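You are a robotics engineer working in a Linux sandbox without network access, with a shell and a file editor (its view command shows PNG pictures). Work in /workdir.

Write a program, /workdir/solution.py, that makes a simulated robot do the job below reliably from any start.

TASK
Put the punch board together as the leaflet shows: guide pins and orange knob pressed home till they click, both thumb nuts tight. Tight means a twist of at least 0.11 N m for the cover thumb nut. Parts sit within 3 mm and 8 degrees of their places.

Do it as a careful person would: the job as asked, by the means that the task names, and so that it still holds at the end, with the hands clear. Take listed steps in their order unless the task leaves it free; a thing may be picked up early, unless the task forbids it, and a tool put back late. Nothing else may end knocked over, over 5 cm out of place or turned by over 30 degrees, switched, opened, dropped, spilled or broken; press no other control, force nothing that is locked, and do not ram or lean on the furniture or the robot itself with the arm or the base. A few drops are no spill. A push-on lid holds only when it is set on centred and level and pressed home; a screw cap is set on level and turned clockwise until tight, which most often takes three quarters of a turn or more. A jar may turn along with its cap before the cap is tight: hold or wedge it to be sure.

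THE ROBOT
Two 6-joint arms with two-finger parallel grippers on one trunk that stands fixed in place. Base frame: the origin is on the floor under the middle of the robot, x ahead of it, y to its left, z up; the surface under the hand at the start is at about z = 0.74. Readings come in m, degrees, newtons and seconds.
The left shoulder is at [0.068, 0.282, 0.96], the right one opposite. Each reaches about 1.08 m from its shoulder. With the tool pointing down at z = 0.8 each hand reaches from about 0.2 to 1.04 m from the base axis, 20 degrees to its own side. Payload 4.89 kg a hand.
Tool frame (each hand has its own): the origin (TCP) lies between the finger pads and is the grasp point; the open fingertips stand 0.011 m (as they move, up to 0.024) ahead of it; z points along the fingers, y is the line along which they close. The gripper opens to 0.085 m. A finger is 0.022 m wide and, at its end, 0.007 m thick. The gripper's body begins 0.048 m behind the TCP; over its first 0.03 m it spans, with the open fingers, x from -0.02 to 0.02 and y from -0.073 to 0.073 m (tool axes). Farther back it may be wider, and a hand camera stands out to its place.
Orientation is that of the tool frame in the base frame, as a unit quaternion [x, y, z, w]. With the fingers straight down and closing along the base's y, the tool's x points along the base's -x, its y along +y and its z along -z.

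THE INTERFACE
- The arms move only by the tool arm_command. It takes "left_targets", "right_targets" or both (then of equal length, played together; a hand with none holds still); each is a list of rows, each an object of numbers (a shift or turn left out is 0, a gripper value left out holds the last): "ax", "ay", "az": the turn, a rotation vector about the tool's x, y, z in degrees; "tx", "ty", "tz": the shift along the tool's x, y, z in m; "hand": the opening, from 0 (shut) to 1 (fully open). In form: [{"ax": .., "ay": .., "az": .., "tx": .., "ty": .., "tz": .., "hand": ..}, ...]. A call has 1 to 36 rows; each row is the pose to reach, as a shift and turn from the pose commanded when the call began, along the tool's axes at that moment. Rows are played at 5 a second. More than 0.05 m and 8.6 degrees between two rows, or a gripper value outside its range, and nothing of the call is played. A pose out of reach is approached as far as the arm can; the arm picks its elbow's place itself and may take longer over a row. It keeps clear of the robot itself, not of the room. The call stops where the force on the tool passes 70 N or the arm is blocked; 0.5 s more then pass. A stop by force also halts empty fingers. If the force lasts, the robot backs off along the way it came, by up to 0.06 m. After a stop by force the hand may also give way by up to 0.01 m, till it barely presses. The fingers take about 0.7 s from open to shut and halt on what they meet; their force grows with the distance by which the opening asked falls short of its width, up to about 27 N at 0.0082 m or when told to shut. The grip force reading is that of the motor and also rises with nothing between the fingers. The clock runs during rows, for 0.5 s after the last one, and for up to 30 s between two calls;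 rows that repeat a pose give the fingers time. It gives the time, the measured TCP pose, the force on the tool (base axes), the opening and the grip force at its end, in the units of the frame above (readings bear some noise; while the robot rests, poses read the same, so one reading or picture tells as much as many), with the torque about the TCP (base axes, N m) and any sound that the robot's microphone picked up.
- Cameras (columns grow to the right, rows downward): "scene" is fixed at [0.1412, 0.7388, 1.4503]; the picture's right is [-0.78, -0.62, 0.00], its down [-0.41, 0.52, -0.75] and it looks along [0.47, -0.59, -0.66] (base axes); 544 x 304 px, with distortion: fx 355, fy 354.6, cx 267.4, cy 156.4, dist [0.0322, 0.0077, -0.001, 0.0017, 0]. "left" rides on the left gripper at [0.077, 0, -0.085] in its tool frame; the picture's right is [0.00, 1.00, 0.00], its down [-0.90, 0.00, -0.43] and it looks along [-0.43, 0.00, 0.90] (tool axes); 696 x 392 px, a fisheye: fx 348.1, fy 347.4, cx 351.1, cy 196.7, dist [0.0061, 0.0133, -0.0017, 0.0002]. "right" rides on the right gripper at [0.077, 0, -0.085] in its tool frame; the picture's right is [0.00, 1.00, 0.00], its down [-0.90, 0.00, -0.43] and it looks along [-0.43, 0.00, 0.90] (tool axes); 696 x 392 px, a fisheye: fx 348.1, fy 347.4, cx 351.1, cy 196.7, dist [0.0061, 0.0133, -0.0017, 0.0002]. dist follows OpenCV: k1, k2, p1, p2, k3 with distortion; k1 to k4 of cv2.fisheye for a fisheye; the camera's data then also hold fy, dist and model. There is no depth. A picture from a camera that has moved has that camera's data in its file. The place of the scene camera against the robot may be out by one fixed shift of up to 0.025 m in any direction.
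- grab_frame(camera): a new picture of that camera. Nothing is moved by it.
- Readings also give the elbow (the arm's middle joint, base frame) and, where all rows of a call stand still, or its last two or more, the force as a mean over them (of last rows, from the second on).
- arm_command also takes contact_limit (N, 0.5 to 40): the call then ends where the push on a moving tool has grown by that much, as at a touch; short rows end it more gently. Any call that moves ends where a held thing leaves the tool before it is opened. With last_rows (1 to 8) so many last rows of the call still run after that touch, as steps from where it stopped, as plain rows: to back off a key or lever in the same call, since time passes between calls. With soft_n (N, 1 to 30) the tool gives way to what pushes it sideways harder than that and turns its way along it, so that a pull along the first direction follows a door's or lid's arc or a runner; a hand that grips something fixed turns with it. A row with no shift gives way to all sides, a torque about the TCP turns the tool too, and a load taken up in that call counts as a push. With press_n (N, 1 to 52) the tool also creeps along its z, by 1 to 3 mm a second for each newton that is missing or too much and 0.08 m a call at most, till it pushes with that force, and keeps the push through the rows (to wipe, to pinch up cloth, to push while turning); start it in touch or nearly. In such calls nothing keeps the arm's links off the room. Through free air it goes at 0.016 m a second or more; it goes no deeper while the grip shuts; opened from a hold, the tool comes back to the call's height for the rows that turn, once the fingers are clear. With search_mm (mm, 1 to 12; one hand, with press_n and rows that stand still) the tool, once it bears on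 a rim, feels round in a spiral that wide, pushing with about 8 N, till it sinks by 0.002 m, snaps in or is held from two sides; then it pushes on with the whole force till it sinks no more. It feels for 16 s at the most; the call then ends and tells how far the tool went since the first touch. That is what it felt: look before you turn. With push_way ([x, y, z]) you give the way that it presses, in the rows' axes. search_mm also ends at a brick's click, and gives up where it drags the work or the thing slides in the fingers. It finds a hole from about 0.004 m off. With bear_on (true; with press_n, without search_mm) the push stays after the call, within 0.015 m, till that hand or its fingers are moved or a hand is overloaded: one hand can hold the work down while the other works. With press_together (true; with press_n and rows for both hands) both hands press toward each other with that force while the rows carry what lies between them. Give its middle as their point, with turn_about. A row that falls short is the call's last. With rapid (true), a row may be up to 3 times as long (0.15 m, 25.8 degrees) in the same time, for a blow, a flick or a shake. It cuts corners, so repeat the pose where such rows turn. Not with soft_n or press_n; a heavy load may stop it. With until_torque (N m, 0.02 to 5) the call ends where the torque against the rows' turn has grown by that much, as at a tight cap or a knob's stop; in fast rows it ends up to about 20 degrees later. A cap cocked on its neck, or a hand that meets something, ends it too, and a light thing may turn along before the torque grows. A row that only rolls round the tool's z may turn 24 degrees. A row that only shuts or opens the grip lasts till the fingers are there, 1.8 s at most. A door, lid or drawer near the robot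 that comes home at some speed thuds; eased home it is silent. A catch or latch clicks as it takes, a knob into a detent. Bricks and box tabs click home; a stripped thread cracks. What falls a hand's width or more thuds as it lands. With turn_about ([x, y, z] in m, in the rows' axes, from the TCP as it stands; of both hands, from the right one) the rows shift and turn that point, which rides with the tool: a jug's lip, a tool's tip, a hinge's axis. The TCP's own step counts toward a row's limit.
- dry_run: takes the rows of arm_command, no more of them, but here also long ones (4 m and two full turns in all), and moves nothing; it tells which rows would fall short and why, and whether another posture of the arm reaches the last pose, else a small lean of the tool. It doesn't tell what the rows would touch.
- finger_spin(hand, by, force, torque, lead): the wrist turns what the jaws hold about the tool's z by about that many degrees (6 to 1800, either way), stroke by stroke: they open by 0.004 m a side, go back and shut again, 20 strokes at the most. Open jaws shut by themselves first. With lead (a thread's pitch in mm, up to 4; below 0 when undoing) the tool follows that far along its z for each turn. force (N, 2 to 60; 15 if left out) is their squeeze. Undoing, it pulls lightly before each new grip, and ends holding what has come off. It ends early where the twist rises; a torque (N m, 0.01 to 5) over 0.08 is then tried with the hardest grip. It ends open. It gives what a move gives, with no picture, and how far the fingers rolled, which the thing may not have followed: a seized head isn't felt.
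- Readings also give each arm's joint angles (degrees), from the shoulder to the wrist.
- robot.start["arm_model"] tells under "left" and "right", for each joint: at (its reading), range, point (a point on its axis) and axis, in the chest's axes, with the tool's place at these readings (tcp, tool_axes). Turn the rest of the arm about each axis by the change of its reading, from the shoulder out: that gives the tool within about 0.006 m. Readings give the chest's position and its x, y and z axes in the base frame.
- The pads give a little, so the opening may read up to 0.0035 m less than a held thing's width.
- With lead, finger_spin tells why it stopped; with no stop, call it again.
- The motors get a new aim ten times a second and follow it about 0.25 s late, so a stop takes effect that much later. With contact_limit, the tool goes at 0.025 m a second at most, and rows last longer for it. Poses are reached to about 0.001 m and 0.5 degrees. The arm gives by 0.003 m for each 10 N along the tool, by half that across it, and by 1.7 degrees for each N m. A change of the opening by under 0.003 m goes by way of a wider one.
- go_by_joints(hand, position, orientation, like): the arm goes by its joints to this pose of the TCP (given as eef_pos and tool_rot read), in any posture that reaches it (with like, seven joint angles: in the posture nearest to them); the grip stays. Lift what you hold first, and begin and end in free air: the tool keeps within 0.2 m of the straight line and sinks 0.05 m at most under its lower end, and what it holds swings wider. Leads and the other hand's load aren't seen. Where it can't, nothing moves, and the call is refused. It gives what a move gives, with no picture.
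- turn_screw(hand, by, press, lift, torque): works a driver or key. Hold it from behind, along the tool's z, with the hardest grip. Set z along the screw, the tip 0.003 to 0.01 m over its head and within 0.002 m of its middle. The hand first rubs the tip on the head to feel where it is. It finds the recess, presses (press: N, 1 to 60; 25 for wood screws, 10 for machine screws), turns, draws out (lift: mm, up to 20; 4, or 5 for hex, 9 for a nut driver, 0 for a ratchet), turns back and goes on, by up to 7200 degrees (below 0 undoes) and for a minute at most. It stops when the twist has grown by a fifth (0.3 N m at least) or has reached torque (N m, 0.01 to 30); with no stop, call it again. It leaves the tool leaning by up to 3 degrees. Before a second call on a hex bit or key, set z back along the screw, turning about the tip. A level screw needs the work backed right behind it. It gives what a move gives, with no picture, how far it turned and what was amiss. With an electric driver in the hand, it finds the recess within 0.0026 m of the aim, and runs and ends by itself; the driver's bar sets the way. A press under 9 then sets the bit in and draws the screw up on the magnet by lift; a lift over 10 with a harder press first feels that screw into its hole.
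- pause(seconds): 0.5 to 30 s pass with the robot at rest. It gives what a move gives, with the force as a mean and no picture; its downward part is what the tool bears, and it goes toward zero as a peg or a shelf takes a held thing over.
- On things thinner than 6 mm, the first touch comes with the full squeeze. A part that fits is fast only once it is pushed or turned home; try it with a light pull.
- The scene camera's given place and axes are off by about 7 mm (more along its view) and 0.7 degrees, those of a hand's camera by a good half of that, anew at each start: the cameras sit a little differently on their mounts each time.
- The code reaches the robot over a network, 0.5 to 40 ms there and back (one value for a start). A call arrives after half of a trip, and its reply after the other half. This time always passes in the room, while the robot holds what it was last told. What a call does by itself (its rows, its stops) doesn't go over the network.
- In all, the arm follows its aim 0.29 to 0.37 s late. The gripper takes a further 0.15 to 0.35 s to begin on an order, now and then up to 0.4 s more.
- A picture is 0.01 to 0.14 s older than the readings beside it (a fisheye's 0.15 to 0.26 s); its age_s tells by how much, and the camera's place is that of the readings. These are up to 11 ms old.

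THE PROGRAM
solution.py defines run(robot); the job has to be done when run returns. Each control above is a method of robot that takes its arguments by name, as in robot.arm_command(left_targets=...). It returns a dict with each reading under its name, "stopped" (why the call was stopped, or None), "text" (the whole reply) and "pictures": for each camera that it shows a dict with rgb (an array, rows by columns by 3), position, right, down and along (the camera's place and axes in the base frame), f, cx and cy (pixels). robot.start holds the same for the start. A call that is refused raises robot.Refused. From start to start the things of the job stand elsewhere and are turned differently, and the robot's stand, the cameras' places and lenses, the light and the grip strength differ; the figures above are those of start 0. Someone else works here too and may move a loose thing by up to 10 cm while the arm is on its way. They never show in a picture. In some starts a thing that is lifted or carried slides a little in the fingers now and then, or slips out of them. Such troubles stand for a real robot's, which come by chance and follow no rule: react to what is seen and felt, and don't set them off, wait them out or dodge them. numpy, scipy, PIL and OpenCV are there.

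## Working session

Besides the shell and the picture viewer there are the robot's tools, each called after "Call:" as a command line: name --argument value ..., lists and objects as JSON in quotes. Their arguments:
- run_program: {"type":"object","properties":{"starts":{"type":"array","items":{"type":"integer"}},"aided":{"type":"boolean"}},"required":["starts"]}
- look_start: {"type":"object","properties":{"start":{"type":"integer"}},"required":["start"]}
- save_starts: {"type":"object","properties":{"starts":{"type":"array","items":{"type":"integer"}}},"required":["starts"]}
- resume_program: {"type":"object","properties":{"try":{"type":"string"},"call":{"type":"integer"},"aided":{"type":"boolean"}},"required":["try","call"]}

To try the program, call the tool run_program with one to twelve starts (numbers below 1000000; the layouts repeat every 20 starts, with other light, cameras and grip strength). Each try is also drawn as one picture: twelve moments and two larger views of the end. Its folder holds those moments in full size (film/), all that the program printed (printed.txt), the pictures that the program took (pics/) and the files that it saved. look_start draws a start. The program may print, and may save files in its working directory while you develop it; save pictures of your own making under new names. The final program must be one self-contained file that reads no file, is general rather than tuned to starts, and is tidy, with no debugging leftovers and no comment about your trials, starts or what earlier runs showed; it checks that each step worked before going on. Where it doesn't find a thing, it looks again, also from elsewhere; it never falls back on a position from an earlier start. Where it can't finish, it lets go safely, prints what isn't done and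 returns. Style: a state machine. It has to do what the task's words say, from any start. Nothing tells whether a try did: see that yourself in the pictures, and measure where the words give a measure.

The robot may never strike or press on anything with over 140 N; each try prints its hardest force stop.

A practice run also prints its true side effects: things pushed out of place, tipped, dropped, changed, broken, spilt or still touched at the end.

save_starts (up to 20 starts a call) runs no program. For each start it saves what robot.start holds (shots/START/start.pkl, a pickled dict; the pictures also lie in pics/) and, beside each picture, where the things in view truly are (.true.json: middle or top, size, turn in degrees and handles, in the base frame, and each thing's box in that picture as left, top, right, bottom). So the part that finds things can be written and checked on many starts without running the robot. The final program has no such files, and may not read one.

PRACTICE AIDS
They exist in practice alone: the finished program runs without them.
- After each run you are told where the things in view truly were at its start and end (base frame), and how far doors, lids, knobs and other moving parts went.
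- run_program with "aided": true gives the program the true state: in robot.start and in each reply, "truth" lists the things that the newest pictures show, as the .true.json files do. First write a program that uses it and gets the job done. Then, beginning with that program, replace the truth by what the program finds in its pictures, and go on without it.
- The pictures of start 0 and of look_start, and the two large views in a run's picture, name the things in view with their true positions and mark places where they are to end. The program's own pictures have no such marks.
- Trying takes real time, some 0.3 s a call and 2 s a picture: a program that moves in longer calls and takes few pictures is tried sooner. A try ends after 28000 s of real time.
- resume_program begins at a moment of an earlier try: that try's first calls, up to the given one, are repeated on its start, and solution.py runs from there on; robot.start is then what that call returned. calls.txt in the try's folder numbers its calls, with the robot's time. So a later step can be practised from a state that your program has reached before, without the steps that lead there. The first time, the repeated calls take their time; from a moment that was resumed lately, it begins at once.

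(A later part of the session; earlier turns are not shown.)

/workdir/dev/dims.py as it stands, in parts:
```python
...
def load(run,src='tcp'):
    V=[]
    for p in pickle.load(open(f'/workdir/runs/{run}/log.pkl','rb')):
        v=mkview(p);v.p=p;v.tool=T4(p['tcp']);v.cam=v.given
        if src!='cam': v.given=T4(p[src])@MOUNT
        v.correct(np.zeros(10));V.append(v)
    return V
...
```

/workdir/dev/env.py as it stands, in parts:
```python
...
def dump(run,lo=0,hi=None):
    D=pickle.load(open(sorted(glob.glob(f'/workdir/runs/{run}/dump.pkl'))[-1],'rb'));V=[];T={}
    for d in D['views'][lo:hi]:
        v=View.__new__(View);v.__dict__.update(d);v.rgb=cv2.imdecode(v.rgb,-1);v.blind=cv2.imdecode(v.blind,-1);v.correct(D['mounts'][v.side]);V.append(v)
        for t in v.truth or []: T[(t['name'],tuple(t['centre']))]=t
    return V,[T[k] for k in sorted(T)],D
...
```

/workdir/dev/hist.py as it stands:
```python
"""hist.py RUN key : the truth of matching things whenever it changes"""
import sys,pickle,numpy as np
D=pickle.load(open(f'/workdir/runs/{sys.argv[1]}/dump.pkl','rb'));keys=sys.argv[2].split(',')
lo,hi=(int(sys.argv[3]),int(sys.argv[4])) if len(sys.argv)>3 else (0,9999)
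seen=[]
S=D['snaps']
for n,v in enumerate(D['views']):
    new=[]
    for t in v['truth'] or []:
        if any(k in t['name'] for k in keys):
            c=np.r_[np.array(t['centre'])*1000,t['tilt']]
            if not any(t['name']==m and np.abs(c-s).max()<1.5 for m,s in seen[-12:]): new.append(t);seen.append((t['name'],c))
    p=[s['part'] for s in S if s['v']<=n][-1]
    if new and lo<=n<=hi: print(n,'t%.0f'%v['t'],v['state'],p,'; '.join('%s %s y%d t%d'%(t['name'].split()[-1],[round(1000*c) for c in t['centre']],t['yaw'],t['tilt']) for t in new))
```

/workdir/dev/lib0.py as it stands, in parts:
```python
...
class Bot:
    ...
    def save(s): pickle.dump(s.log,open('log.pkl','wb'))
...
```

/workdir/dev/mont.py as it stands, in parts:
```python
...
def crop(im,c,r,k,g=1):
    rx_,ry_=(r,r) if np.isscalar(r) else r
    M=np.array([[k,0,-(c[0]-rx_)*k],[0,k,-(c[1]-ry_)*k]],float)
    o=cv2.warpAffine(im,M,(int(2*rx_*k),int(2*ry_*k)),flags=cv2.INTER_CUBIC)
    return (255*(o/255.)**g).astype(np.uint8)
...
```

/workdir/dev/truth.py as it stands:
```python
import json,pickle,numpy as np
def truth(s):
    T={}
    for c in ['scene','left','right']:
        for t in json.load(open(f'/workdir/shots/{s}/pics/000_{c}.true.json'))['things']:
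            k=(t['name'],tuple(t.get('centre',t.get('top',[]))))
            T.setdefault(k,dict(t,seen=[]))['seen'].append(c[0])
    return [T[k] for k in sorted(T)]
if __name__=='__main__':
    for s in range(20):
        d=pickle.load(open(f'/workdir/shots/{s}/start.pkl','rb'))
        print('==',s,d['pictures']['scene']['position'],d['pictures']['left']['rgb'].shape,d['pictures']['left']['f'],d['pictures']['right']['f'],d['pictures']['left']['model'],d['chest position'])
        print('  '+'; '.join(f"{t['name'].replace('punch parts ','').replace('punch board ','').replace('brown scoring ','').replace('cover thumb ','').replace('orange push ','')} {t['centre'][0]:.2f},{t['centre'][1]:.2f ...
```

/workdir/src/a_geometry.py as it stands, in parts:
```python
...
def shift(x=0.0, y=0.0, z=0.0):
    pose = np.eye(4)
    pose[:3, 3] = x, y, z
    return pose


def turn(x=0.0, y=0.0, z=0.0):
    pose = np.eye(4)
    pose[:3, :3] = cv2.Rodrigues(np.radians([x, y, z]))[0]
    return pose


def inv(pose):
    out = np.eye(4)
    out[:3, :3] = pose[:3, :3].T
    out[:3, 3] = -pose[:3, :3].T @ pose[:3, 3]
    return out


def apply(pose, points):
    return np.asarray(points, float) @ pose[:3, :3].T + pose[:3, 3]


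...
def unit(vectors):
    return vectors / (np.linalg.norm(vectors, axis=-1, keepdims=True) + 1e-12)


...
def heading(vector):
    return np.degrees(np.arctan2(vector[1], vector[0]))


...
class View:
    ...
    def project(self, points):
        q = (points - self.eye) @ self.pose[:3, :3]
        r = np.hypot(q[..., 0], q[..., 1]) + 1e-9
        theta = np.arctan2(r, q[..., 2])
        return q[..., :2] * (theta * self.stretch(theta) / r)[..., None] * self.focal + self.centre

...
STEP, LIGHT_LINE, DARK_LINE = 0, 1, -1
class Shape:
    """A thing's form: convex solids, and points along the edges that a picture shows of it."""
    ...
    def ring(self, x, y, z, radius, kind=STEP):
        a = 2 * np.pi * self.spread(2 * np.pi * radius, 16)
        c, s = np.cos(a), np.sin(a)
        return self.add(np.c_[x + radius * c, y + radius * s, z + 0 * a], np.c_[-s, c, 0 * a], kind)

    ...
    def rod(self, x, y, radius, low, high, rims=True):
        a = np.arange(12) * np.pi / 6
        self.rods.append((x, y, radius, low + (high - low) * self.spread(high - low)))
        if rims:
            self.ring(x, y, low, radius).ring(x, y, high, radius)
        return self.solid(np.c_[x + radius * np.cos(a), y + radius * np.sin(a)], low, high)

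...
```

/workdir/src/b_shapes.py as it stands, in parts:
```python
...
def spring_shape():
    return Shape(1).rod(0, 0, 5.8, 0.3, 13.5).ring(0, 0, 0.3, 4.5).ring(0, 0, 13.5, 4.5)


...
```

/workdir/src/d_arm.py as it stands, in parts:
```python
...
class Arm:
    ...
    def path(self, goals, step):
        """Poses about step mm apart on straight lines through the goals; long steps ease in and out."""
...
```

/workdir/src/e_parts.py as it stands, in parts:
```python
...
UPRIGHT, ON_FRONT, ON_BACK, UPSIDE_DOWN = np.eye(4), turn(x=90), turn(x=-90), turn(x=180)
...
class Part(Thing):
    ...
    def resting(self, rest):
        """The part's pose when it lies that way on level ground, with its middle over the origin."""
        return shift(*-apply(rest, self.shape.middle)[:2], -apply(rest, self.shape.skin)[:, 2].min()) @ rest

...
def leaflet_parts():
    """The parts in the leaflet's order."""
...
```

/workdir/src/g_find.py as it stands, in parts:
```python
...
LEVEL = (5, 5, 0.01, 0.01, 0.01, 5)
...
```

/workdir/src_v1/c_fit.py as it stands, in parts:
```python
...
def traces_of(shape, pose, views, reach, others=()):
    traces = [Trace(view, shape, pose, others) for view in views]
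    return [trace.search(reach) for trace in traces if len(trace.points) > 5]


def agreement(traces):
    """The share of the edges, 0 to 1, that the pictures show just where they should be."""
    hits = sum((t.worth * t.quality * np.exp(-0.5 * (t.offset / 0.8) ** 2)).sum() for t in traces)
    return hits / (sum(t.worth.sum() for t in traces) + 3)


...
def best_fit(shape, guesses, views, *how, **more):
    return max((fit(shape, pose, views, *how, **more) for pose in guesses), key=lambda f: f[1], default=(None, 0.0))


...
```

```bash
cd /workdir && for r in 41 51; do awk '/STATE locate inch/{f=1} f' runs/013_start$r/log.txt | grep "seat \|host\|home\|snap \|pressed\|  punch\|searched" | cut -c1-170 | uniq; echo; done; python3 dev/hist.py 013_start51 notch,guide,spring,knob,"die b" 76 200
```

```text
[369 t769 v112] home 0.37 [-0.48 -0.53] [-0.3  0.2  0. ]
[376 t782 v114]    seat inch fence (-78.0 54.3 9.9 | -179.9 -0.5 0.3) 0.87 0.89 0.53 False TRUE [802.  61. 755.] tilt 0 z [0.75, 0.76]
[376 t782 v114]    host notch punch (-0.1 55.3 14.7 | 0.2 -0.4 1.0) 0.71 TRUE [816. -15. 773.] tilt 2 z [0.754, 0.792]
[395 t827 v119] home 0.28 [-0.8   0.74] [ 0.  -1.7  0.4]
[402 t838 v121]    seat centimetre fence (78.0 54.2 10.0 | -0.0 -0.2 -0.5) 0.93 0.92 0.60 False TRUE [845. -88. 755.] tilt 0 z [0.75, 0.76]
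[402 t838 v121]    host notch punch (-0.6 56.0 14.8 | 0.5 0.4 2.5) 0.76 TRUE [816. -15. 773.] tilt 2 z [0.754, 0.792]
[421 t886 v126] home 0.87 [-0.18 -0.01] [ 0.6 -0.6  1.9]
[428 t898 v128]    seat head cover (0.0 45.0 19.9 | -0.5 -0.2 -0.4) 0.67 0.05 0.43 False TRUE [814. -16. 777.] tilt 0 z [0.76, 0.794]
[428 t898 v128]    host notch punch (0.2 56.0 14.4 | 0.2 -1.2 2.2) 0.64 TRUE [816. -15. 773.] tilt 3 z [0.754, 0.792]
[445 t930 v133] home 5.96 [0.01 0.32] [ 0.1 -0.5  1. ]
[456 t1100 v135]    seat left thumb nut (-49.7 55.2 54.2 | 0.0 -0.7 1.0) 0.63 0.62 1.18 True TRUE [809.  36. 801.] tilt 0 z [0.794, 0.808]
[456 t1100 v135]    host notch punch (-0.3 55.7 14.4 | 0.1 -0.2 2.3) 0.66 TRUE [815. -14. 773.] tilt 3 z [0.754, 0.792]
[473 t1132 v140] home 6.30 [-0.23 -0.79] [-0.8  0.2  0. ]
[488 t1347 v142]    seat right thumb nut (49.7 55.2 54.0 | -0.0 1.5 0.5) 0.63 0.45 1.61 True TRUE [836. -60. 801.] tilt 0 z [0.794, 0.808]
[488 t1347 v142]    host notch punch (0.6 55.4 14.5 | 0.1 -2.0 2.4) 0.66 TRUE [814. -14. 773.] tilt 4 z [0.753, 0.792]
[532 t1428 v156] home 1.06 [-0.08  0.49] [-1.1 -0.7  0.5]
[532 t1428 v156] STATE snap orange knob
[533 t1431 v156]    pressed 12 [805.3 -14.6 824.3] [-2.4  -1.77 10.39] True
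[534 t1432 v156] snap 0.26 [0.42 0.69] [ 0.3  -0.22  1.35] True
[541 t1443 v158]    seat orange knob (-0.6 39.1 43.4 | 0.1 -0.6 3.0) 0.74 0.63 1.51 True TRUE [806. -16. 796.] tilt 4 z [0.782, 0.81]
[541 t1443 v158]    punch TRUE [814. -14. 773.] tilt 4 z [0.753, 0.792]
[559 t1482 v163] home 0.06 [-0.03  0.06] [ 0.3 -0.1  1. ]
[566 t1495 v165]    seat stylus (112.0 83.6 10.5 | -0.0 -0.1 0.1) 0.77 0.77 0.17 False TRUE [ 881. -112.  804.] tilt 0 z [0.75, 0.857]

[246 t513 v82] home -0.03 [-0.29 -0.42] [-0.5  0.   0.7]
[253 t524 v84]    seat inch fence (-77.7 55.1 10.7 | 179.5 0.2 -0.1) 0.90 1.08 0.17 False TRUE [755.  11. 755.] tilt 0 z [0.75, 0.76]
[253 t524 v84]    host notch punch (-0.2 55.8 15.0 | 0.1 -0.4 1.6) 0.70 TRUE [679.  -7. 773.] tilt 2 z [0.754, 0.791]
[271 t568 v89] home 0.10 [-0.49 -0.01] [-0.1 -0.9  0.8]
[278 t580 v91]    seat centimetre fence (78.7 55.0 10.2 | -0.1 -0.2 0.4) 0.89 0.22 0.50 False TRUE [607. -41. 755.] tilt 0 z [0.75, 0.76]
[278 t580 v91]    host notch punch (-0.4 56.0 14.7 | -0.1 0.0 1.6) 0.69 TRUE [679.  -7. 773.] tilt 2 z [0.754, 0.791]
[298 t632 v96] home 0.87 [0.55 0.45] [-1.5 -1.2  0.7]
[305 t644 v98]    seat head cover (-0.7 44.2 20.6 | -0.1 0.1 -0.8) 0.71 1.21 0.77 False TRUE [679.  -5. 777.] tilt 0 z [0.76, 0.794]
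[305 t644 v98]    host notch punch (0.1 54.8 14.3 | 0.1 -0.9 -0.6) 0.65 TRUE [679.  -7. 773.] tilt 2 z [0.754, 0.791]
[323 t680 v103] home 5.97 [-0.22  0.05] [-0.7  0.2 -0.4]
[334 t855 v105]    seat left thumb nut (-50.2 55.1 53.9 | 0.0 0.2 0.0) 0.56 0.30 0.16 True TRUE [729.   2. 801.] tilt 0 z [0.794, 0.808]
[334 t855 v105]    host notch punch (0.4 56.4 14.9 | 0.5 -1.7 3.1) 0.67 TRUE [679.  -7. 773.] tilt 3 z [0.754, 0.792]
[351 t890 v110] home 5.67 [ 0.05 -0.11] [ 0.8 -1.4 -0.7]
[366 t1113 v112]    seat right thumb nut (49.8 54.8 54.2 | -0.0 1.4 -1.7) 0.52 0.59 2.17 True TRUE [633. -31. 801.] tilt 0 z [0.794, 0.808]
[366 t1113 v112]    host notch punch (0.5 56.1 14.9 | 0.5 -1.8 2.8) 0.65 TRUE [678.  -6. 773.] tilt 3 z [0.754, 0.792]
[384 t1151 v117] home 1.57 [-0.09  0.33] [0.3 0.5 0.3]
[384 t1151 v117] STATE snap orange knob
[385 t1154 v117]    pressed 12 [675.6   1.4 820.1] [-0.93  1.93 10.25] True
[387 t1157 v117] snap 0.77 [-0.39 -0.27] [ 0.6   2.48 -1.33] True
[394 t1168 v119]    seat orange knob (0.2 39.5 43.4 | 0.5 -0.2 4.2) 0.66 0.61 2.18 True TRUE [675.   1. 796.] tilt 4 z [0.782, 0.81]
[394 t1168 v119]    punch TRUE [677.  -7. 773.] tilt 4 z [0.753, 0.792]
[412 t1208 v124] home 1.03 [-0.12 -0.34] [ 0.5 -0.1  0.9]
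[419 t1218 v126]    seat stylus (111.3 83.5 9.7 | -0.0 -0.0 0.0) 0.51 0.95 0.06 False TRUE [585. -79. 804.] tilt 0 z [0.75, 0.857]

116 t1144 carry 11 knob [677, 3, 829] y20 t3
117 t1165 check 11 punch [677, -7, 773] y-161 t4; knob [675, 1, 796] y20 t4
```

```bash
cd /workdir && grep -ih "search\|spiral\|felt round" runs/01[03]*/replies.txt | sed 's/.*grip_force: [0-9.]* |//' | sed 's/[a-z]*_mean force[^|]*|//' | cut -c1-330 | sed 's/[0-9.]\+/N/g' | sort | uniq -c | sort -rn; for r in 43 48 53; do echo == $r; grep "pin\|slide\|home\|searched\|snap \|pressed" runs/013_start$r/log.txt | grep -v "STATE\|  rec\|stand\|found\|board" | sed -n 3,22p | cut -c1-190; done
```

```text
== 43
[111 t224 v46] slide True [1.91 0.01 2.33] [ 0.04 15.26 -0.01] 0.50 w 5.40 expect [830.   132.71 833.65] TRUE [830. 133. 834.] tilt 0 z [0.815, 0.853]
[113 t230 v46] home 7.43 [0.7  0.26] [-0.4  0.3  0.5]
[114 t233 v46]    pressed 12 [828.4 136.1 800.3] [-1.13 -0.19 10.57] False
[115 t234 v46] snap 7.43 [ 0.9  -0.14] [ 0.36 -0.18  1.6 ] False
[116 t237 v46]    pressed 15 [829.4 136.5 799.7] [-1.54 -0.02 13.49] False
[118 t240 v46] snap 8.03 [ 0.9  -0.64] [ 0.02 -0.2   0.08] False
[125 t251 v48]    seat left guide pin (-13.0 54.8 9.5 | 0.1 -0.3 0.7) 0.43 0.42 0.80 False TRUE [838. 153. 753.] tilt 90 z [0.749, 0.757]
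[129 t258 v50]    seat left guide pin (-12.6 54.7 15.5 | 0.1 -1.5 -0.3) 0.38 5.70 1.53 False TRUE [838. 153. 753.] tilt 90 z [0.749, 0.757]
== 48
[114 t234 v46] slide False [ 0.01  0.08 -0.04] [ 0.05 -0.09  0.  ] 0.45 w 6.00 expect [788.38 -46.82 835.05] TRUE [789. -47. 836.] tilt 0 z [0.817, 0.855]
[117 t242 v46] home 3.91 [-0.2  -0.03] [0.4 0.6 0.2]
[118 t244 v46]    pressed 12 [789.  -48.1 791.1] [-0.83  2.78  9.55] True
[120 t247 v46] snap -0.19 [-0.1  -0.43] [ 1.81  1.93 -0.5 ] True
[127 t257 v48]    seat left guide pin (-13.5 55.8 9.8 | -0.2 0.0 -0.2) 0.71 0.49 0.22 True TRUE [788. -48. 769.] tilt 0 z [0.75, 0.788]
[142 t284 v53] slide True [-1.99  0.01 -1.98] [  0.01 -11.8   -0.  ] 0.58 w 6.00 expect [761.74 -47.45 834.95] TRUE [762. -47. 835.] tilt 0 z [0.816, 0.854]
[144 t289 v53] home 11.62 [ 0.05 -1.21] [-0.2  0.9  1.3]
[145 t289 v54] slide False [-0.12  0.05 -0.56] [ 0.04 -1.42  0.  ] 0.57 w 6.00 expect [762.31 -48.24 780.05] TRUE [760. -48. 779.] tilt 12 z [0.76, 0.798]
[146 t301 v54]    pressed 9 [755.7 -51.2 787.8] [0.11 0.24 7.17] False
[147 t303 v54] searched 3.02 [-6.55 -3.51] [-0.32  0.02  0.02]
[148 t305 v54]    pressed 12 [756.1 -51.  787.6] [-2.44  0.94 10.45] False
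[150 t308 v54] snap 0.32 [-6.55 -4.21] [-1.47  0.53  0.71] False
[151 t311 v54]    pressed 15 [756.5 -51.7 787. ] [-4.08  0.35 13.09] False
[152 t312 v54] snap -1.48 [-7.05 -4.61] [-0.96  0.19  1.07] False
[159 t322 v56]    seat right guide pin (13.0 55.0 9.2 | 0.1 -1.0 -1.2) 0.32 0.96 1.57 False TRUE [744. -52. 760.] tilt 65 z [0.749, 0.771]
[163 t329 v58]    seat right guide pin (13.0 54.9 8.9 | 0.1 -1.6 -1.9) 0.33 1.20 2.47 False TRUE [744. -52. 760.] tilt 65 z [0.749, 0.771]
[180 t371 v63] slide False [-0.47  0.32 -0.28] [-0.22 -0.44  0.05] 0.54 w 6.00 expect [761.77 -46.63 834.47] TRUE [754. -46. 830.] tilt 49 z [0.815, 0.845]
[183 t379 v63] home -1.97 [ 0.73 -0.15] [-1.3  0.7  1.7]
[184 t382 v63]    pressed 12 [759.3 -47.3 785.8] [-0.27  0.06  9.03] False
[186 t385 v63] snap -7.17 [ 0.73 -0.55] [-0.2  -0.06 -0.21] False
== 53
[111 t227 v46] slide True [-2.02 -0.04 -1.57] [ -0.03 -11.26  -0.  ] 0.65 w 5.90 expect [889.94  32.48 834.45] TRUE [890.  32. 835.] tilt 0 z [0.816, 0.854]
[113 t230 v47] slide False [-0.07 -0.01 -0.23] [-0.   -0.54  0.  ] 0.49 w 5.90 expect [674.49  22.63 813.36] TRUE [673.  23. 812.] tilt 11 z [0.793, 0.832]
[149 t297 v59] slide True [-0.35 -0.03  1.04] [ 0.07 -9.12 -0.05] 0.72 w 5.90 expect [891.93  33.74 834.89] TRUE [892.  34. 835.] tilt 179 z [0.816, 0.854]
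[151 t303 v59] home 9.14 [-0.1  -1.03] [ 1.6 -1.3  1. ]
[152 t303 v60] slide False [ 0.05  0.08 -0.04] [ 0.    0.03 -0.05] 0.73 w 5.90 expect [890.42  32.22 777.62] TRUE [890.  32. 779.] tilt 172 z [0.759, 0.798]
[153 t320 v60]    pressed 9 [876.5  30.8 793.5] [1.36 0.43 7.39] False
[155 t323 v60] searched 1.84 [ 1.8  -4.53] [0.35 1.58 1.84]
[156 t326 v60]    pressed 12 [876.9  29.  790.4] [3.25 0.68 8.91] False
[158 t329 v60] snap -2.16 [ 2.   -4.73] [-0.38 -0.01 -0.24] False
[159 t331 v60]    pressed 15 [877.   29.3 786.4] [ 2.   -1.77 12.07] False
[162 t335 v60] snap -6.26 [ 2.   -4.33] [0.24 0.04 0.44] False
[169 t346 v62]    seat left guide pin (-12.2 54.3 13.2 | 0.5 -0.9 -2.5) 0.34 3.55 2.61 False TRUE [899.  28. 763.] tilt 90 z [0.759, 0.767]
[173 t352 v64]    seat left guide pin (-12.8 53.6 9.1 | 0.4 1.1 -3.3) 0.32 1.85 3.45 False TRUE [899.  28. 763.] tilt 90 z [0.759, 0.767]
```

```bash
cd /workdir && for x in 41:249 41:305 48:146 53:153 49:238 51:168 43:114 41:109; do grep "^#${x#*:} " runs/013_start${x%:*}/replies.txt | sed 's/left_eef.*grip_force//; s/right_eef.*grip_force//' | cut -c1-420; done; grep -h "left the tool" runs/013*/replies.txt | sed 's/left_eef.*_width//; s/right_eef.*_width//' | cut -c1-250
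```

```text
#249 t: 503.4 | : 27.7 | the left tool went since the first touch: [-0.0035, -0.0004, -0.0137] | stopped in row 11 (left hand): it sank and bears again, or is held from two sides; the commanded pose is now the measured one
#305 t: 634.2 | : 27.7 | the right tool went since the first touch: [0.0029, 0.0008, -0.0089] | stopped in row 11 (right hand): it sank and bears again, or is held from two sides; the commanded pose is now the measured one
#146 t: 301.2 | : 29.3 | the left tool went since the first touch: [-0.0071, -0.003, -0.0122] | stopped in row 11 (left hand): it sank and bears again, or is held from two sides; the commanded pose is now the measured one
#153 t: 320.4 | : 24.7 | the right tool went since the first touch: [0.0036, -0.0024, -0.0085]
#238 t: 496.2 | : 42.1 | the right tool went since the first touch: [-0.0026, 0.0008, -0.0002]
#168 t: 350.2 | : 34.9 | the left tool went since the first touch: [0.0011, -0.0012, -0.0276] | stopped in row 11 (left hand): it sank and bears again, or is held from two sides; the commanded pose is now the measured one
#114 t: 233.0 | : 39.2 | stops so far: 2
#109 t: 227.2 | : 26.4
#110 t: 231.3 | : 0.0001 | left_grip_force: 21.1 | stopped in row 18 (left hand): the held thing left the tool; the commanded pose is now the measured one
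#501 t: 1372.1 | : 0.0 | right_grip_force: 18.1 | heard: thud | stopped in row 11 (right hand): the held thing left the tool; the commanded pose is now the measured one
#187 t: 393.8 | : 0.0 | left_grip_force: 21.7 | heard: thud, thud | stopped in row 19 (left hand): the held thing left the tool; the commanded pose is now the measured one
#252 t: 504.6 | : 0.0 | left_grip_force: 3.2 | stopped in row 5 (left hand): the held thing left the tool; the commanded pose is now the measured one
```

```bash
cd /workdir && cat > tmp/a.py <<'E'
exec(open('dev/env.py').read())
ims=[]
for run,ns in (('43',(44,45)),('48',(51,52)),('53',(44,45)),('51',(66,67)),('45',(128,129)),('41',(81,82))):
    V,T,D=dump('013_start'+run,ns[0],ns[1]+1)
    for v in V:
        c=v.project(apply(v.tool,(0,0,20)));ims.append(crop(v.rgb,c,70,2.2,.7))
from PIL import Image
Image.fromarray(np.vstack([np.hstack(ims[i:i+4]) for i in (0,4,8)])).save('tmp/a.png')
E
python3 tmp/a.py
```

```text
(no output)
```

View /workdir/tmp/a.png

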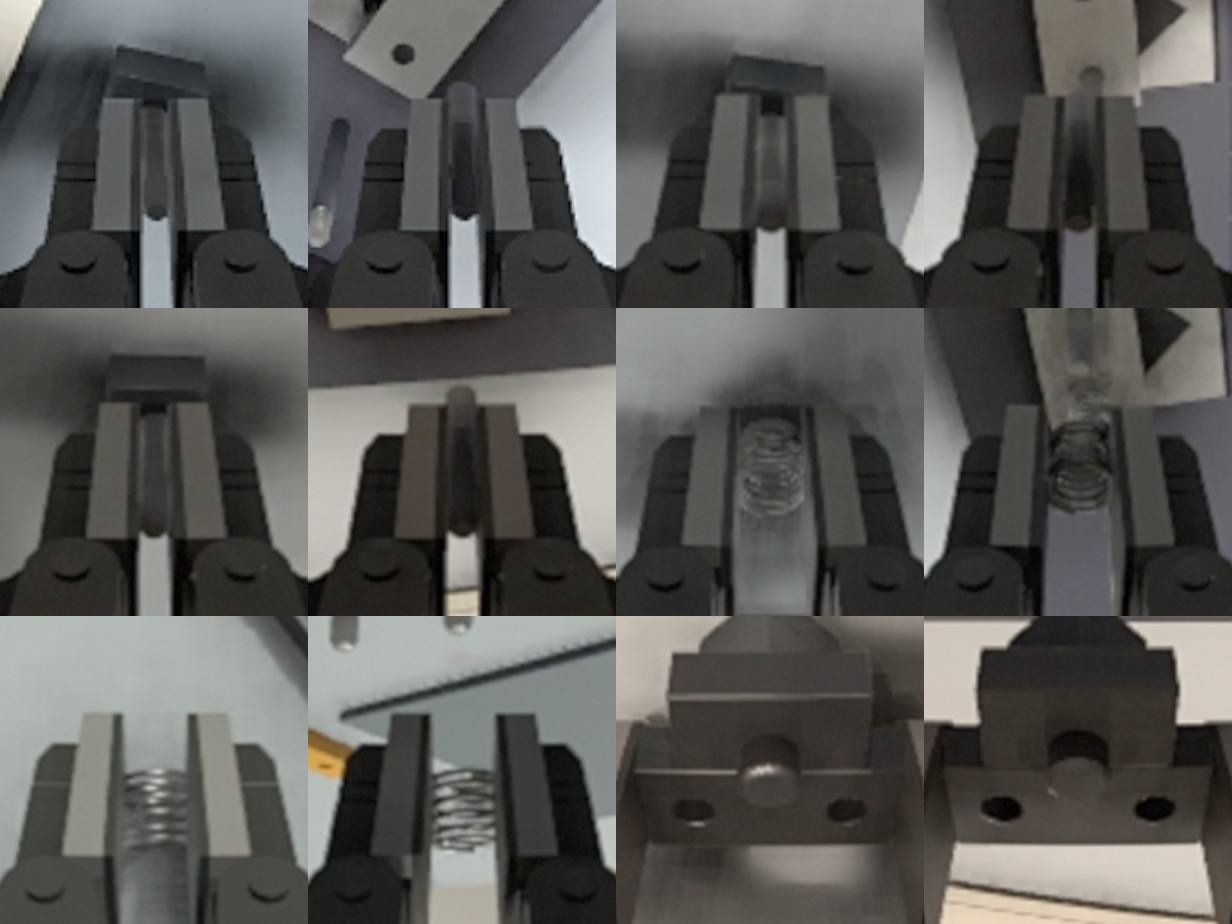

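```bash
cd /workdir && cp -r src src_v2 && cat > dev/slidetest.py <<'E'
exec(open('dev/env.py').read())
N=['die b','guide','guide','spring','spring','notch','inch f','centim','head','thumb','thumb','knob','stylus']
if not os.path.exists('tmp/hand.pkl'):
    C=[]
    for d in sorted(glob.glob('runs/013*/dump.pkl')):
        run=d.split('/')[1];V,T,D=dump(run);S=D['snaps']
        for a,b in zip(S,S[1:]):
            if a['state']=='pick' and b['state'] in('carry','lay_down') and b['v']<len(V) and V[b['v']].state==b['state']:
                o=[]
                for v in V[b['v']-1],V[b['v']]:
                    t=min([t for t in v.truth if N[a['part']] in t['name']],key=lambda t:np.linalg.norm(np.array(t['centre'])*1000-v.tool[:3,3]));o.append((apply(inv(v.tool),np.array(t['centre'])*1000),t['tilt']))
                C.append((run,a['part'],V[b['v']-1],V[b['v']],b['things'][4+a['part']]['in_hand'],o))
    pickle.dump(C,open('tmp/hand.pkl','wb'))
C=pickle.load(open('tmp/hand.pkl','rb'));P=leaflet_parts()
def pinB(): return Shape(1).rod(0,0,3,2,35.5,False).ring(0,0,.5,2.3).ring(0,0,37,2.3)
def springB():
    s=spring_shape()
    for z in (2.9,5.6,8.2,10.9): s.ring(0,0,z,5.8)
    return s
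def curve(shape,v,ih,down,ds):
    return np.array([agreement(traces_of(shape,v.tool@shift(*d*down)@ih,[v],2)) for d in ds])
ds=np.arange(-4,8.1,.5)
for run,k,v0,v1,ih,o in sorted(C,key=lambda c:N[c[1]]):
    if len(sys.argv)>1 and N[k] not in sys.argv[1:]: continue
    down=unit(-v1.tool[2,:3]*(1,0,1));out=[]
    for shape in [P[k].shape]+([pinB()] if k in(1,2) else [springB()] if k in (3,4) else []):
        for v in v0,v1:
            c=curve(shape,v,ih,down,ds);c=ndimage.gaussian_filter1d(c,1);out.append('%4.1f(%.2f/%.2f)'%(ds[c.argmax()],c.max(),c[8]))
    print(run[-2:],N[k],v1.n,'true0',(o[0][0]-apply(ih,P[k].shape.middle))[::2].round(1),'slide',(o[1][0]-o[0][0])[::2].round(1),o[1][1],*out)
E
python3 dev/slidetest.py guide spring stylus knob thumb notch
```

```text
41 guide 54 true0 [-0.2 -0.3] slide [0.4 0. ] 0  0.0(0.33/0.33) -4.0(0.42/0.24)  0.5(0.29/0.24)  0.5(0.37/0.32)
41 guide 61 true0 [-0.3 -0.3] slide [ 0.2 -0.6] 0 -1.0(0.47/0.26) -1.0(0.44/0.21)  1.5(0.32/0.30) -0.5(0.44/0.42)
43 guide 45 true0 [-0.2 -0.3] slide [ 0.5 -0.1] 0 -0.5(0.38/0.36) -1.0(0.34/0.25)  1.0(0.40/0.37)  0.5(0.40/0.39)
45 guide 51 true0 [-0.1 -0.3] slide [ 0.2 -0.3] 0 -1.5(0.40/0.15) -1.5(0.34/0.10) -1.0(0.30/0.18)  0.0(0.32/0.32)
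45 guide 58 true0 [ 0.  -0.3] slide [0.  1.1] 0 -1.0(0.36/0.17) -0.5(0.33/0.28) -1.0(0.33/0.25)  1.0(0.40/0.31)
46 guide 55 true0 [ 0.3 -0.2] slide [-0.6  0. ] 1 -1.5(0.40/0.28) -4.0(0.42/0.24)  0.5(0.31/0.29) -0.5(0.42/0.39)
46 guide 62 true0 [-0.4 -0.2] slide [-0.1 -0.1] 0  0.0(0.38/0.38) -1.0(0.38/0.31)  1.0(0.34/0.31)  0.0(0.36/0.36)
48 guide 45 true0 [ 0.  -0.3] slide [-0.7 -0.7] 0 -1.5(0.33/0.26) -2.0(0.27/0.12)  1.0(0.37/0.29) -0.5(0.37/0.36)
48 guide 52 true0 [-0.4 -0.3] slide [0.2 0.2] 0 -1.5(0.39/0.23) -0.5(0.40/0.37)  1.0(0.40/0.38) -0.5(0.32/0.32)
48 guide 62 true0 [8.2 2.2] slide [0.5 0.1] 49  4.0(0.44/0.38) -0.5(0.32/0.29)  6.0(0.50/0.38) -1.5(0.29/0.29)
48 guide 77 true0 [-0.7 -4.5] slide [-0.5  0. ] 110  0.0(0.21/0.21) -1.0(0.23/0.19) -0.5(0.23/0.22) -1.0(0.23/0.20)
48 guide 82 true0 [0.3 0.4] slide [0.9 0.4] 0  2.0(0.34/0.26)  1.0(0.42/0.31)  1.5(0.32/0.28)  1.0(0.42/0.36)
49 guide 45 true0 [-0.5 -0.3] slide [0.2 0.1] 0 -1.0(0.43/0.35) -1.0(0.37/0.18)  0.0(0.36/0.36)  0.0(0.36/0.36)
49 guide 52 true0 [ 0.3 -0.3] slide [-0.3  0. ] 0 -1.0(0.39/0.28) -0.5(0.39/0.31)  0.0(0.39/0.39)  0.5(0.35/0.34)
51 guide 45 true0 [ 0.1 -1. ] slide [0.3 0.5] 0 -1.5(0.31/0.20) -1.5(0.44/0.22) -1.0(0.36/0.23) -0.5(0.41/0.35)
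51 guide 52 true0 [ 0.5 -0.2] slide [-0.1 -0.3] 0 -0.5(0.34/0.28) -0.5(0.42/0.39) -0.5(0.38/0.38)  0.5(0.35/0.34)
53 guide 45 true0 [-0.1 -0.2] slide [-0.  -0.3] 0 -1.0(0.35/0.27) -1.0(0.44/0.30) -1.0(0.40/0.32)  0.0(0.40/0.40)
53 guide 58 true0 [-0.5 -0.6] slide [0.4 0.6] 179  1.0(0.50/0.46)  1.0(0.54/0.50)  0.0(0.58/0.58)  0.0(0.60/0.60)
41 knob 155 true0 [-0.2 -0.5] slide [-0.1  3.6] 3 -0.5(0.44/0.40)  3.0(0.46/0.19)
51 knob 116 true0 [-0.2 -0.5] slide [-0.2 -0.4] 3  0.0(0.44/0.44)  0.0(0.41/0.41)
41 notch 82 true0 [ 0.4 -0.4] slide [-0.9  0.9] 2  0.0(0.59/0.59)  1.0(0.50/0.43)
41 notch 93 true0 [-0.   0.3] slide [-0.5 -0.4] 0  0.0(0.53/0.53)  0.0(0.54/0.54)
41 notch 104 true0 [ 0.1 -0.5] slide [-0.1  1. ] 1  0.5(0.59/0.52)  0.5(0.57/0.52)
49 notch 75 true0 [ 0.2 -0.5] slide [-0.7  0.4] 1  0.0(0.49/0.49)  0.0(0.51/0.51)
49 notch 87 true0 [-0.6 -0.9] slide [ 0.1 -0.6] 2 -2.5(0.45/0.30) -2.5(0.46/0.27)
49 notch 101 true0 [-0.3  0.2] slide [-0.   0.7] 1  0.5(0.53/0.50)  0.5(0.60/0.57)
49 notch 112 true0 [-0.  -0.9] slide [0.5 0.2] 1 -0.5(0.56/0.49) -0.5(0.59/0.49)
51 notch 74 true0 [-0.7  0.1] slide [0.2 0. ] 0  0.0(0.53/0.53)  0.0(0.54/0.54)
41 spring 68 true0 [ 0.6 -0.4] slide [-0.3 -0.1] 0  4.5(0.63/0.50)  5.0(0.57/0.46)  0.5(0.56/0.55)  2.0(0.57/0.53)
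41 spring 75 true0 [ 0.8 -0.5] slide [ 0.  -0.5] 0  0.0(0.55/0.55)  0.5(0.54/0.52)  0.0(0.59/0.59)  0.5(0.60/0.59)
45 spring 92 true0 [ 1.2 -5.4] slide [ 0.3 -1.2] 34  2.0(0.55/0.51) -4.0(0.60/0.49)  7.0(0.53/0.46) -1.5(0.59/0.52)
45 spring 129 true0 [-0.5 -1. ] slide [0.4 0.6] 179 -2.5(0.43/0.33) -1.0(0.52/0.45) -0.5(0.54/0.51) -1.5(0.59/0.57)
46 spring 69 true0 [ 1.9 -1.9] slide [-0.5  0.2] 18  0.5(0.65/0.64) -0.5(0.64/0.64)  0.5(0.64/0.64) -0.5(0.63/0.62)
46 spring 79 true0 [ 1.4 -0.4] slide [-0.3 -0.1] 0  1.0(0.58/0.57)  4.0(0.59/0.48)  1.5(0.64/0.60)  4.0(0.64/0.56)
48 spring 89 true0 [-0.  -0.2] slide [-0.4  0.6] 91  0.5(0.51/0.48) -1.5(0.55/0.39)  1.0(0.62/0.50)  4.5(0.64/0.60)
48 spring 107 true0 [ 0.5 -2.8] slide [-0.9 -0.3] 92  4.0(0.30/0.22)  1.5(0.40/0.35) -1.0(0.32/0.29) -2.0(0.39/0.35)
48 spring 124 true0 [ 1.9 -5.3] slide [ 0.2 -0.4] 91 -0.5(0.39/0.37) -3.0(0.43/0.38)  1.5(0.34/0.32) -0.5(0.42/0.40)
49 spring 59 true0 [-1.4 -0.4] slide [-0.6 -0.6] 0  4.5(0.50/0.44)  5.5(0.52/0.48) -1.0(0.49/0.44) -1.5(0.55/0.52)
49 spring 66 true0 [-1.6 -0.4] slide [-0.1  0.2] 0 -3.0(0.54/0.39)  4.5(0.53/0.43) -3.0(0.55/0.47) -2.5(0.56/0.52)
51 spring 59 true0 [ 2.1 -3.4] slide [-0.2 -0.4] 9 -1.5(0.50/0.49)  0.0(0.58/0.58) -1.5(0.55/0.51) -0.5(0.56/0.55)
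51 spring 67 true0 [ 0.2 -0.4] slide [ 0.1 -0. ] 0 -0.5(0.56/0.53)  8.0(0.56/0.49) -1.0(0.55/0.51)  1.0(0.53/0.50)
41 stylus 162 true0 [ 0.2 -1.2] slide [-0.6 -0. ] 0  0.0(0.43/0.43) -3.0(0.54/0.50)
51 stylus 123 true0 [ 0.1 -0.8] slide [-0.5  0.1] 0  1.0(0.32/0.30) -2.5(0.58/0.45)
41 thumb 132 true0 [-0.4 -0. ] slide [ 0.5 -0.1] 1  0.0(0.42/0.42)  0.0(0.49/0.49)
41 thumb 139 true0 [-0.4  0. ] slide [ 0.3 -0.2] 0  0.0(0.48/0.48)  0.0(0.47/0.47)
51 thumb 102 true0 [-0.1 -0. ] slide [-0.1 -0.6] 1 -0.5(0.45/0.40) -0.5(0.46/0.40)
51 thumb 109 true0 [-0.4  0. ] slide [0.5 0.6] 1 -0.5(0.41/0.38) -0.5(0.44/0.40)
```

```bash
cd /workdir && cat > dev/collect.py <<'E'
"""collects locate / check views of chosen parts with truth -> tmp/loc.pkl"""
exec(open('dev/env.py').read())
N=['die b','guide','guide','spring','spring','notch','inch f','centim','head','thumb','thumb','knob','stylus']
C=[]
for d in sorted(sum((glob.glob(f'runs/{r}*/dump.pkl') for r in sys.argv[1:]),[])):
    run=d.split('/')[1];V,T,D=dump(run);S=D['snaps']
    for a,b in zip(S,S[1:]):
        if a['state'] in('locate','check') and b['v']>a['v'] and a['part'] in(1,2,3,4,9,10,11):
            vs=V[a['v']:b['v']];tr={tuple(t['centre']):t for v in vs for t in v.truth if N[a['part']] in t['name']}
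            C.append((run,a['part'],a,b,vs,list(tr.values())))
pickle.dump(C,open('tmp/loc.pkl','wb'));print(len(C))
E
python3 dev/collect.py 013; cat > tmp/a.py <<'E'
exec(open('dev/env.py').read())
C=pickle.load(open('tmp/loc.pkl','rb'));ims=[]
for run,k,a,b,vs,tr in C:
    if k in(3,4) and tr and a['things'][4+k]['pose'] is not None:
        p=a['things'][4+k]['pose'][:3,3];t=min(tr,key=lambda t:np.linalg.norm(np.array(t['centre'])*1000-p));c=np.array(t['centre'])*1000
        if np.linalg.norm(c-p)<25:
            v=vs[len(ims)%2];im=np.ascontiguousarray(crop(v.rgb,v.project(c),24,4,.7));cv2.putText(im,'%s %d t%d'%(run[-2:],v.n,t['tilt']),(2,12),0,.45,(255,255,0));ims.append(im)
print(len(ims));ims=ims[:30]
from PIL import Image
Image.fromarray(np.vstack([np.hstack(ims[i:i+6]) for i in range(0,len(ims)-5,6)])).save('tmp/a.png')
E
python3 tmp/a.py
```

```text
110
32
```

View /workdir/tmp/a.png

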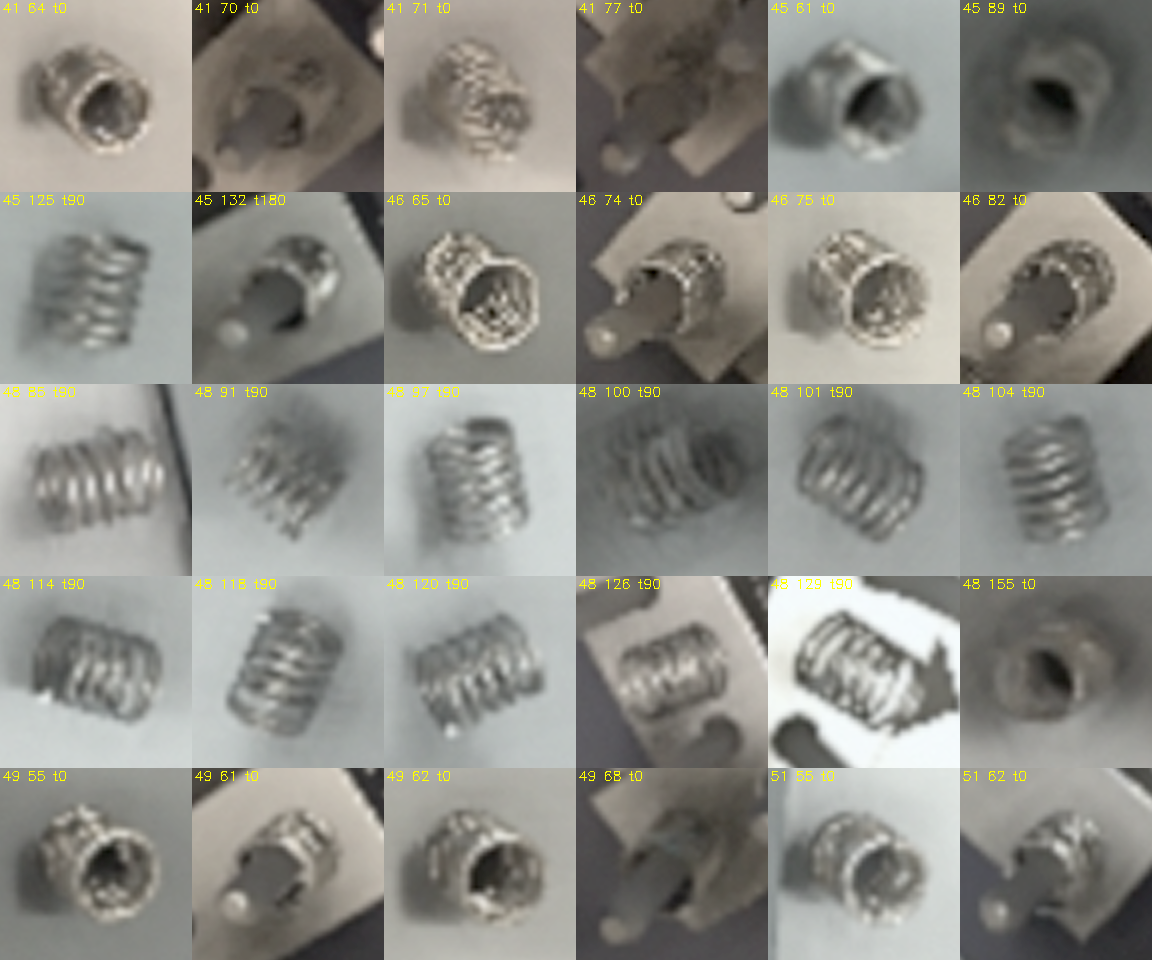

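```bash
cd /workdir && cat > tmp/a.py <<'E'
exec(open('dev/env.py').read())
C=pickle.load(open('tmp/loc.pkl','rb'))
def mk(r,ri,zs,kind=STEP,lo=.3,hi=13.5,rr=None):
    s=Shape(1).rod(0,0,r,lo,hi)
    if ri: s.ring(0,0,lo,ri).ring(0,0,hi,ri)
    for z in zs: s.ring(0,0,z,r,kind)
    if rr: s.ring(0,0,lo,rr,LIGHT_LINE).ring(0,0,hi,rr,LIGHT_LINE)
    return s
Z=(2.9,5.6,8.2,10.9)
M=dict(A=mk(5.8,4.5,()),B=mk(5.8,4.5,Z),C=mk(5.5,4.1,Z),D=mk(5.5,4.1,()),E=mk(5.5,4.1,Z,LIGHT_LINE),F=mk(5.5,4.1,Z,rr=4.8),G=mk(5.5,4.,Z,LIGHT_LINE,1,12.8,4.8))
sp=leaflet_parts()[3];E={k:[] for k in M};rng=np.random.default_rng(0)
for run,k,a,b,vs,tr in C:
    if k in(3,4) and tr and a['state']=='locate' and a['things'][4+k]['pose'] is not None:
        p=a['things'][4+k]['pose'][:3,3];t=min(tr,key=lambda t:np.linalg.norm(np.array(t['centre'])*1000-p));c=np.array(t['centre'])*1000
        if np.linalg.norm(c-p)>25: continue
        g=min((740,746,750,759.4),key=lambda g:abs(c[2]-6.4-g));o=[];e=rng.normal(size=2)*1.
        for n,s in M.items():
            up=best_fit(s,[shift(*(c[:2]+e+d),g)@sp.resting(UPRIGHT) for d in ((0,0),(1.5,0),(-1.5,0),(0,1.5),(0,-1.5))],vs,LEVEL,(4,2.5,1.5))
            ly=best_fit(s,[shift(*(c[:2]+e),g)@turn(z=y)@sp.resting(ON_FRONT) for y in range(0,180,20)],vs,LEVEL,(4,2.5,1.5))
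            q=up if t['tilt']<20 else ly;err=(apply(q[0],s.middle)-c)[:2];m=(up[1]-ly[1])*(1 if t['tilt']<20 else -1);E[n].append((*err,m,q[1],t['tilt']<20))
            o.append('%s %.1f %.2f %+.2f %s'%(n,np.linalg.norm(err),q[1],m,'' if q is up else '%3d'%(heading(q[0][:3,2])%180)))
        print(run[-2:],vs[0].n,t['tilt'],*o)
for n in M: e=np.array(E[n]);print(n,np.sqrt((e[e[:,4]>0,:2]**2).mean()),e[:,2].min(),e[:,2].mean(),e[:,3].min())
E
python3 tmp/a.py
```

```text
41 64 0 A 0.6 0.67 +0.13  B 0.5 0.62 +0.09  C 1.1 0.62 +0.12  D 1.0 0.65 +0.12  E 1.3 0.54 +0.11  F 1.0 0.61 +0.12  G 1.8 0.51 +0.01 
41 71 0 A 0.7 0.60 +0.08  B 0.5 0.58 +0.05  C 0.4 0.60 +0.08  D 0.3 0.61 +0.07  E 0.8 0.48 +0.01  F 0.4 0.58 +0.05  G 1.7 0.46 -0.03 
45 61 0 A 0.1 0.58 +0.14  B 0.2 0.53 +0.12  C 0.7 0.51 +0.10  D 0.5 0.55 +0.10  E 0.8 0.46 +0.13  F 0.5 0.48 +0.08  G 1.0 0.43 +0.06 
45 88 0 A 0.8 0.55 +0.14  B 0.8 0.55 +0.12  C 1.2 0.51 +0.09  D 0.4 0.51 +0.05  E 1.2 0.44 +0.12  F 1.2 0.48 +0.07  G 1.1 0.40 +0.04 
45 125 90 A 0.2 0.62 +0.13 128 B 0.4 0.65 +0.22 130 C 0.5 0.63 +0.16 129 D 0.0 0.57 +0.09 129 E 0.4 0.60 +0.17 132 F 0.5 0.61 +0.17 129 G 0.7 0.57 +0.18 132
46 65 0 A 0.3 0.69 +0.15  B 0.3 0.63 +0.06  C 0.8 0.66 +0.10  D 0.7 0.71 +0.18  E 0.7 0.62 +0.13  F 0.7 0.60 +0.05  G 0.5 0.52 +0.01 
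46 75 0 A 0.4 0.67 +0.20  B 0.5 0.63 +0.12  C 0.8 0.62 +0.11  D 0.6 0.66 +0.14  E 0.8 0.56 +0.12  F 0.8 0.60 +0.12  G 0.7 0.51 +0.04 
48 85 90 A 1.6 0.53 +0.01 151 B 0.9 0.62 +0.12  88 C 0.9 0.59 +0.09  89 D 0.4 0.57 +0.05  75 E 1.5 0.58 +0.12  88 F 1.0 0.57 +0.11  89 G 1.5 0.57 +0.17  87
48 90 90 A 0.7 0.67 +0.15 151 B 0.3 0.57 +0.08 151 C 0.2 0.55 +0.08 151 D 0.7 0.58 +0.07 150 E 0.4 0.58 +0.17 152 F 0.1 0.53 +0.07 152 G 0.2 0.54 +0.14 153
48 97 90 A 0.3 0.74 +0.24 150 B 0.3 0.65 +0.18 147 C 0.6 0.64 +0.16 164 D 0.1 0.64 +0.12 150 E 0.2 0.69 +0.24 153 F 0.6 0.62 +0.14 165 G 0.2 0.63 +0.21 154
48 99 90 A 0.6 0.52 +0.09 150 B 1.2 0.58 +0.11 169 C 0.5 0.58 +0.10 150 D 0.4 0.50 +0.06 149 E 0.2 0.64 +0.21 153 F 1.4 0.56 +0.12 169 G 0.2 0.67 +0.26 153
48 101 90 A 0.2 0.56 +0.09 150 B 0.3 0.60 +0.11 148 C 0.4 0.58 +0.07 147 D 0.6 0.50 +0.03 164 E 0.4 0.60 +0.13 150 F 0.4 0.57 +0.11 148 G 0.3 0.62 +0.21 150
48 103 90 A 0.4 0.73 +0.22 150 B 0.3 0.59 +0.08 147 C 0.2 0.63 +0.10 148 D 0.3 0.64 +0.10 149 E 0.5 0.65 +0.16 154 F 0.2 0.59 +0.09 149 G 0.6 0.64 +0.20 154
48 114 90 A 0.5 0.69 +0.17  91 B 1.1 0.55 +0.09  90 C 1.1 0.55 +0.07 105 D 0.4 0.59 +0.05  89 E 2.3 0.54 +0.13 107 F 1.2 0.52 +0.06 105 G 2.4 0.53 +0.14 109
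48 117 90 A 0.7 0.64 +0.15  70 B 0.7 0.58 +0.08  67 C 0.6 0.56 +0.07  65 D 0.6 0.57 +0.08  68 E 0.8 0.43 -0.02  48 F 0.6 0.54 +0.07  65 G 0.8 0.49 +0.08  64
48 120 90 A 0.4 0.66 +0.19  65 B 0.5 0.57 +0.08  52 C 0.7 0.55 +0.06  50 D 0.3 0.61 +0.11  65 E 0.7 0.45 -0.02  28 F 0.7 0.55 +0.09  50 G 0.7 0.44 +0.03  28
48 129 90 A 0.4 0.72 +0.20  83 B 0.3 0.70 +0.16  88 C 0.2 0.70 +0.18  89 D 0.3 0.63 +0.10  86 E 0.4 0.54 +0.04  87 F 0.2 0.67 +0.19  89 G 0.6 0.57 +0.14  73
48 154 0 A 0.5 0.54 +0.07  B 0.6 0.55 +0.09  C 1.4 0.54 +0.06  D 0.8 0.57 +0.08  E 0.7 0.47 +0.04  F 0.2 0.49 +0.04  G 0.8 0.44 -0.01 
49 55 0 A 0.7 0.71 +0.20  B 0.7 0.68 +0.20  C 0.7 0.62 +0.14  D 0.5 0.67 +0.16  E 0.6 0.56 +0.16  F 0.7 0.59 +0.11  G 1.1 0.50 +0.06 
49 62 0 A 1.2 0.52 +0.08  B 0.8 0.52 +0.04  C 0.9 0.53 +0.05  D 1.4 0.55 +0.11  E 0.9 0.48 +0.08  F 1.4 0.53 +0.07  G 0.8 0.44 +0.01 
51 55 0 A 0.3 0.65 +0.16  B 0.6 0.58 +0.09  C 0.7 0.58 +0.12  D 0.5 0.63 +0.13  E 0.7 0.51 +0.10  F 0.6 0.54 +0.08  G 0.6 0.46 +0.07 
51 63 0 A 0.1 0.61 +0.11  B 0.5 0.56 +0.06  C 0.7 0.56 +0.05  D 1.0 0.57 +0.06  E 0.8 0.48 +0.08  F 1.0 0.54 +0.05  G 0.7 0.45 +0.04 
A 0.433030050905103 0.00640728757854625 0.14036979154229068 0.5198698644064538
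B 0.4129090188842229 0.04437428806088606 0.10683243872978797 0.5155580132702837
C 0.6224671144925216 0.052495864894363975 0.09815865058053434 0.5113806650761081
D 0.528558358425678 0.029327548440960693 0.09347218358128567 0.503245980433734
E 0.6116539717464732 -0.024449304155246654 0.10894518057834929 0.4327256508342334
F 0.6006786850974908 0.036928239050344425 0.09392396462499462 0.48420893147677446
G 0.7536828667855988 -0.031975053956780075 0.09374718363252342 0.40134457179977906
```

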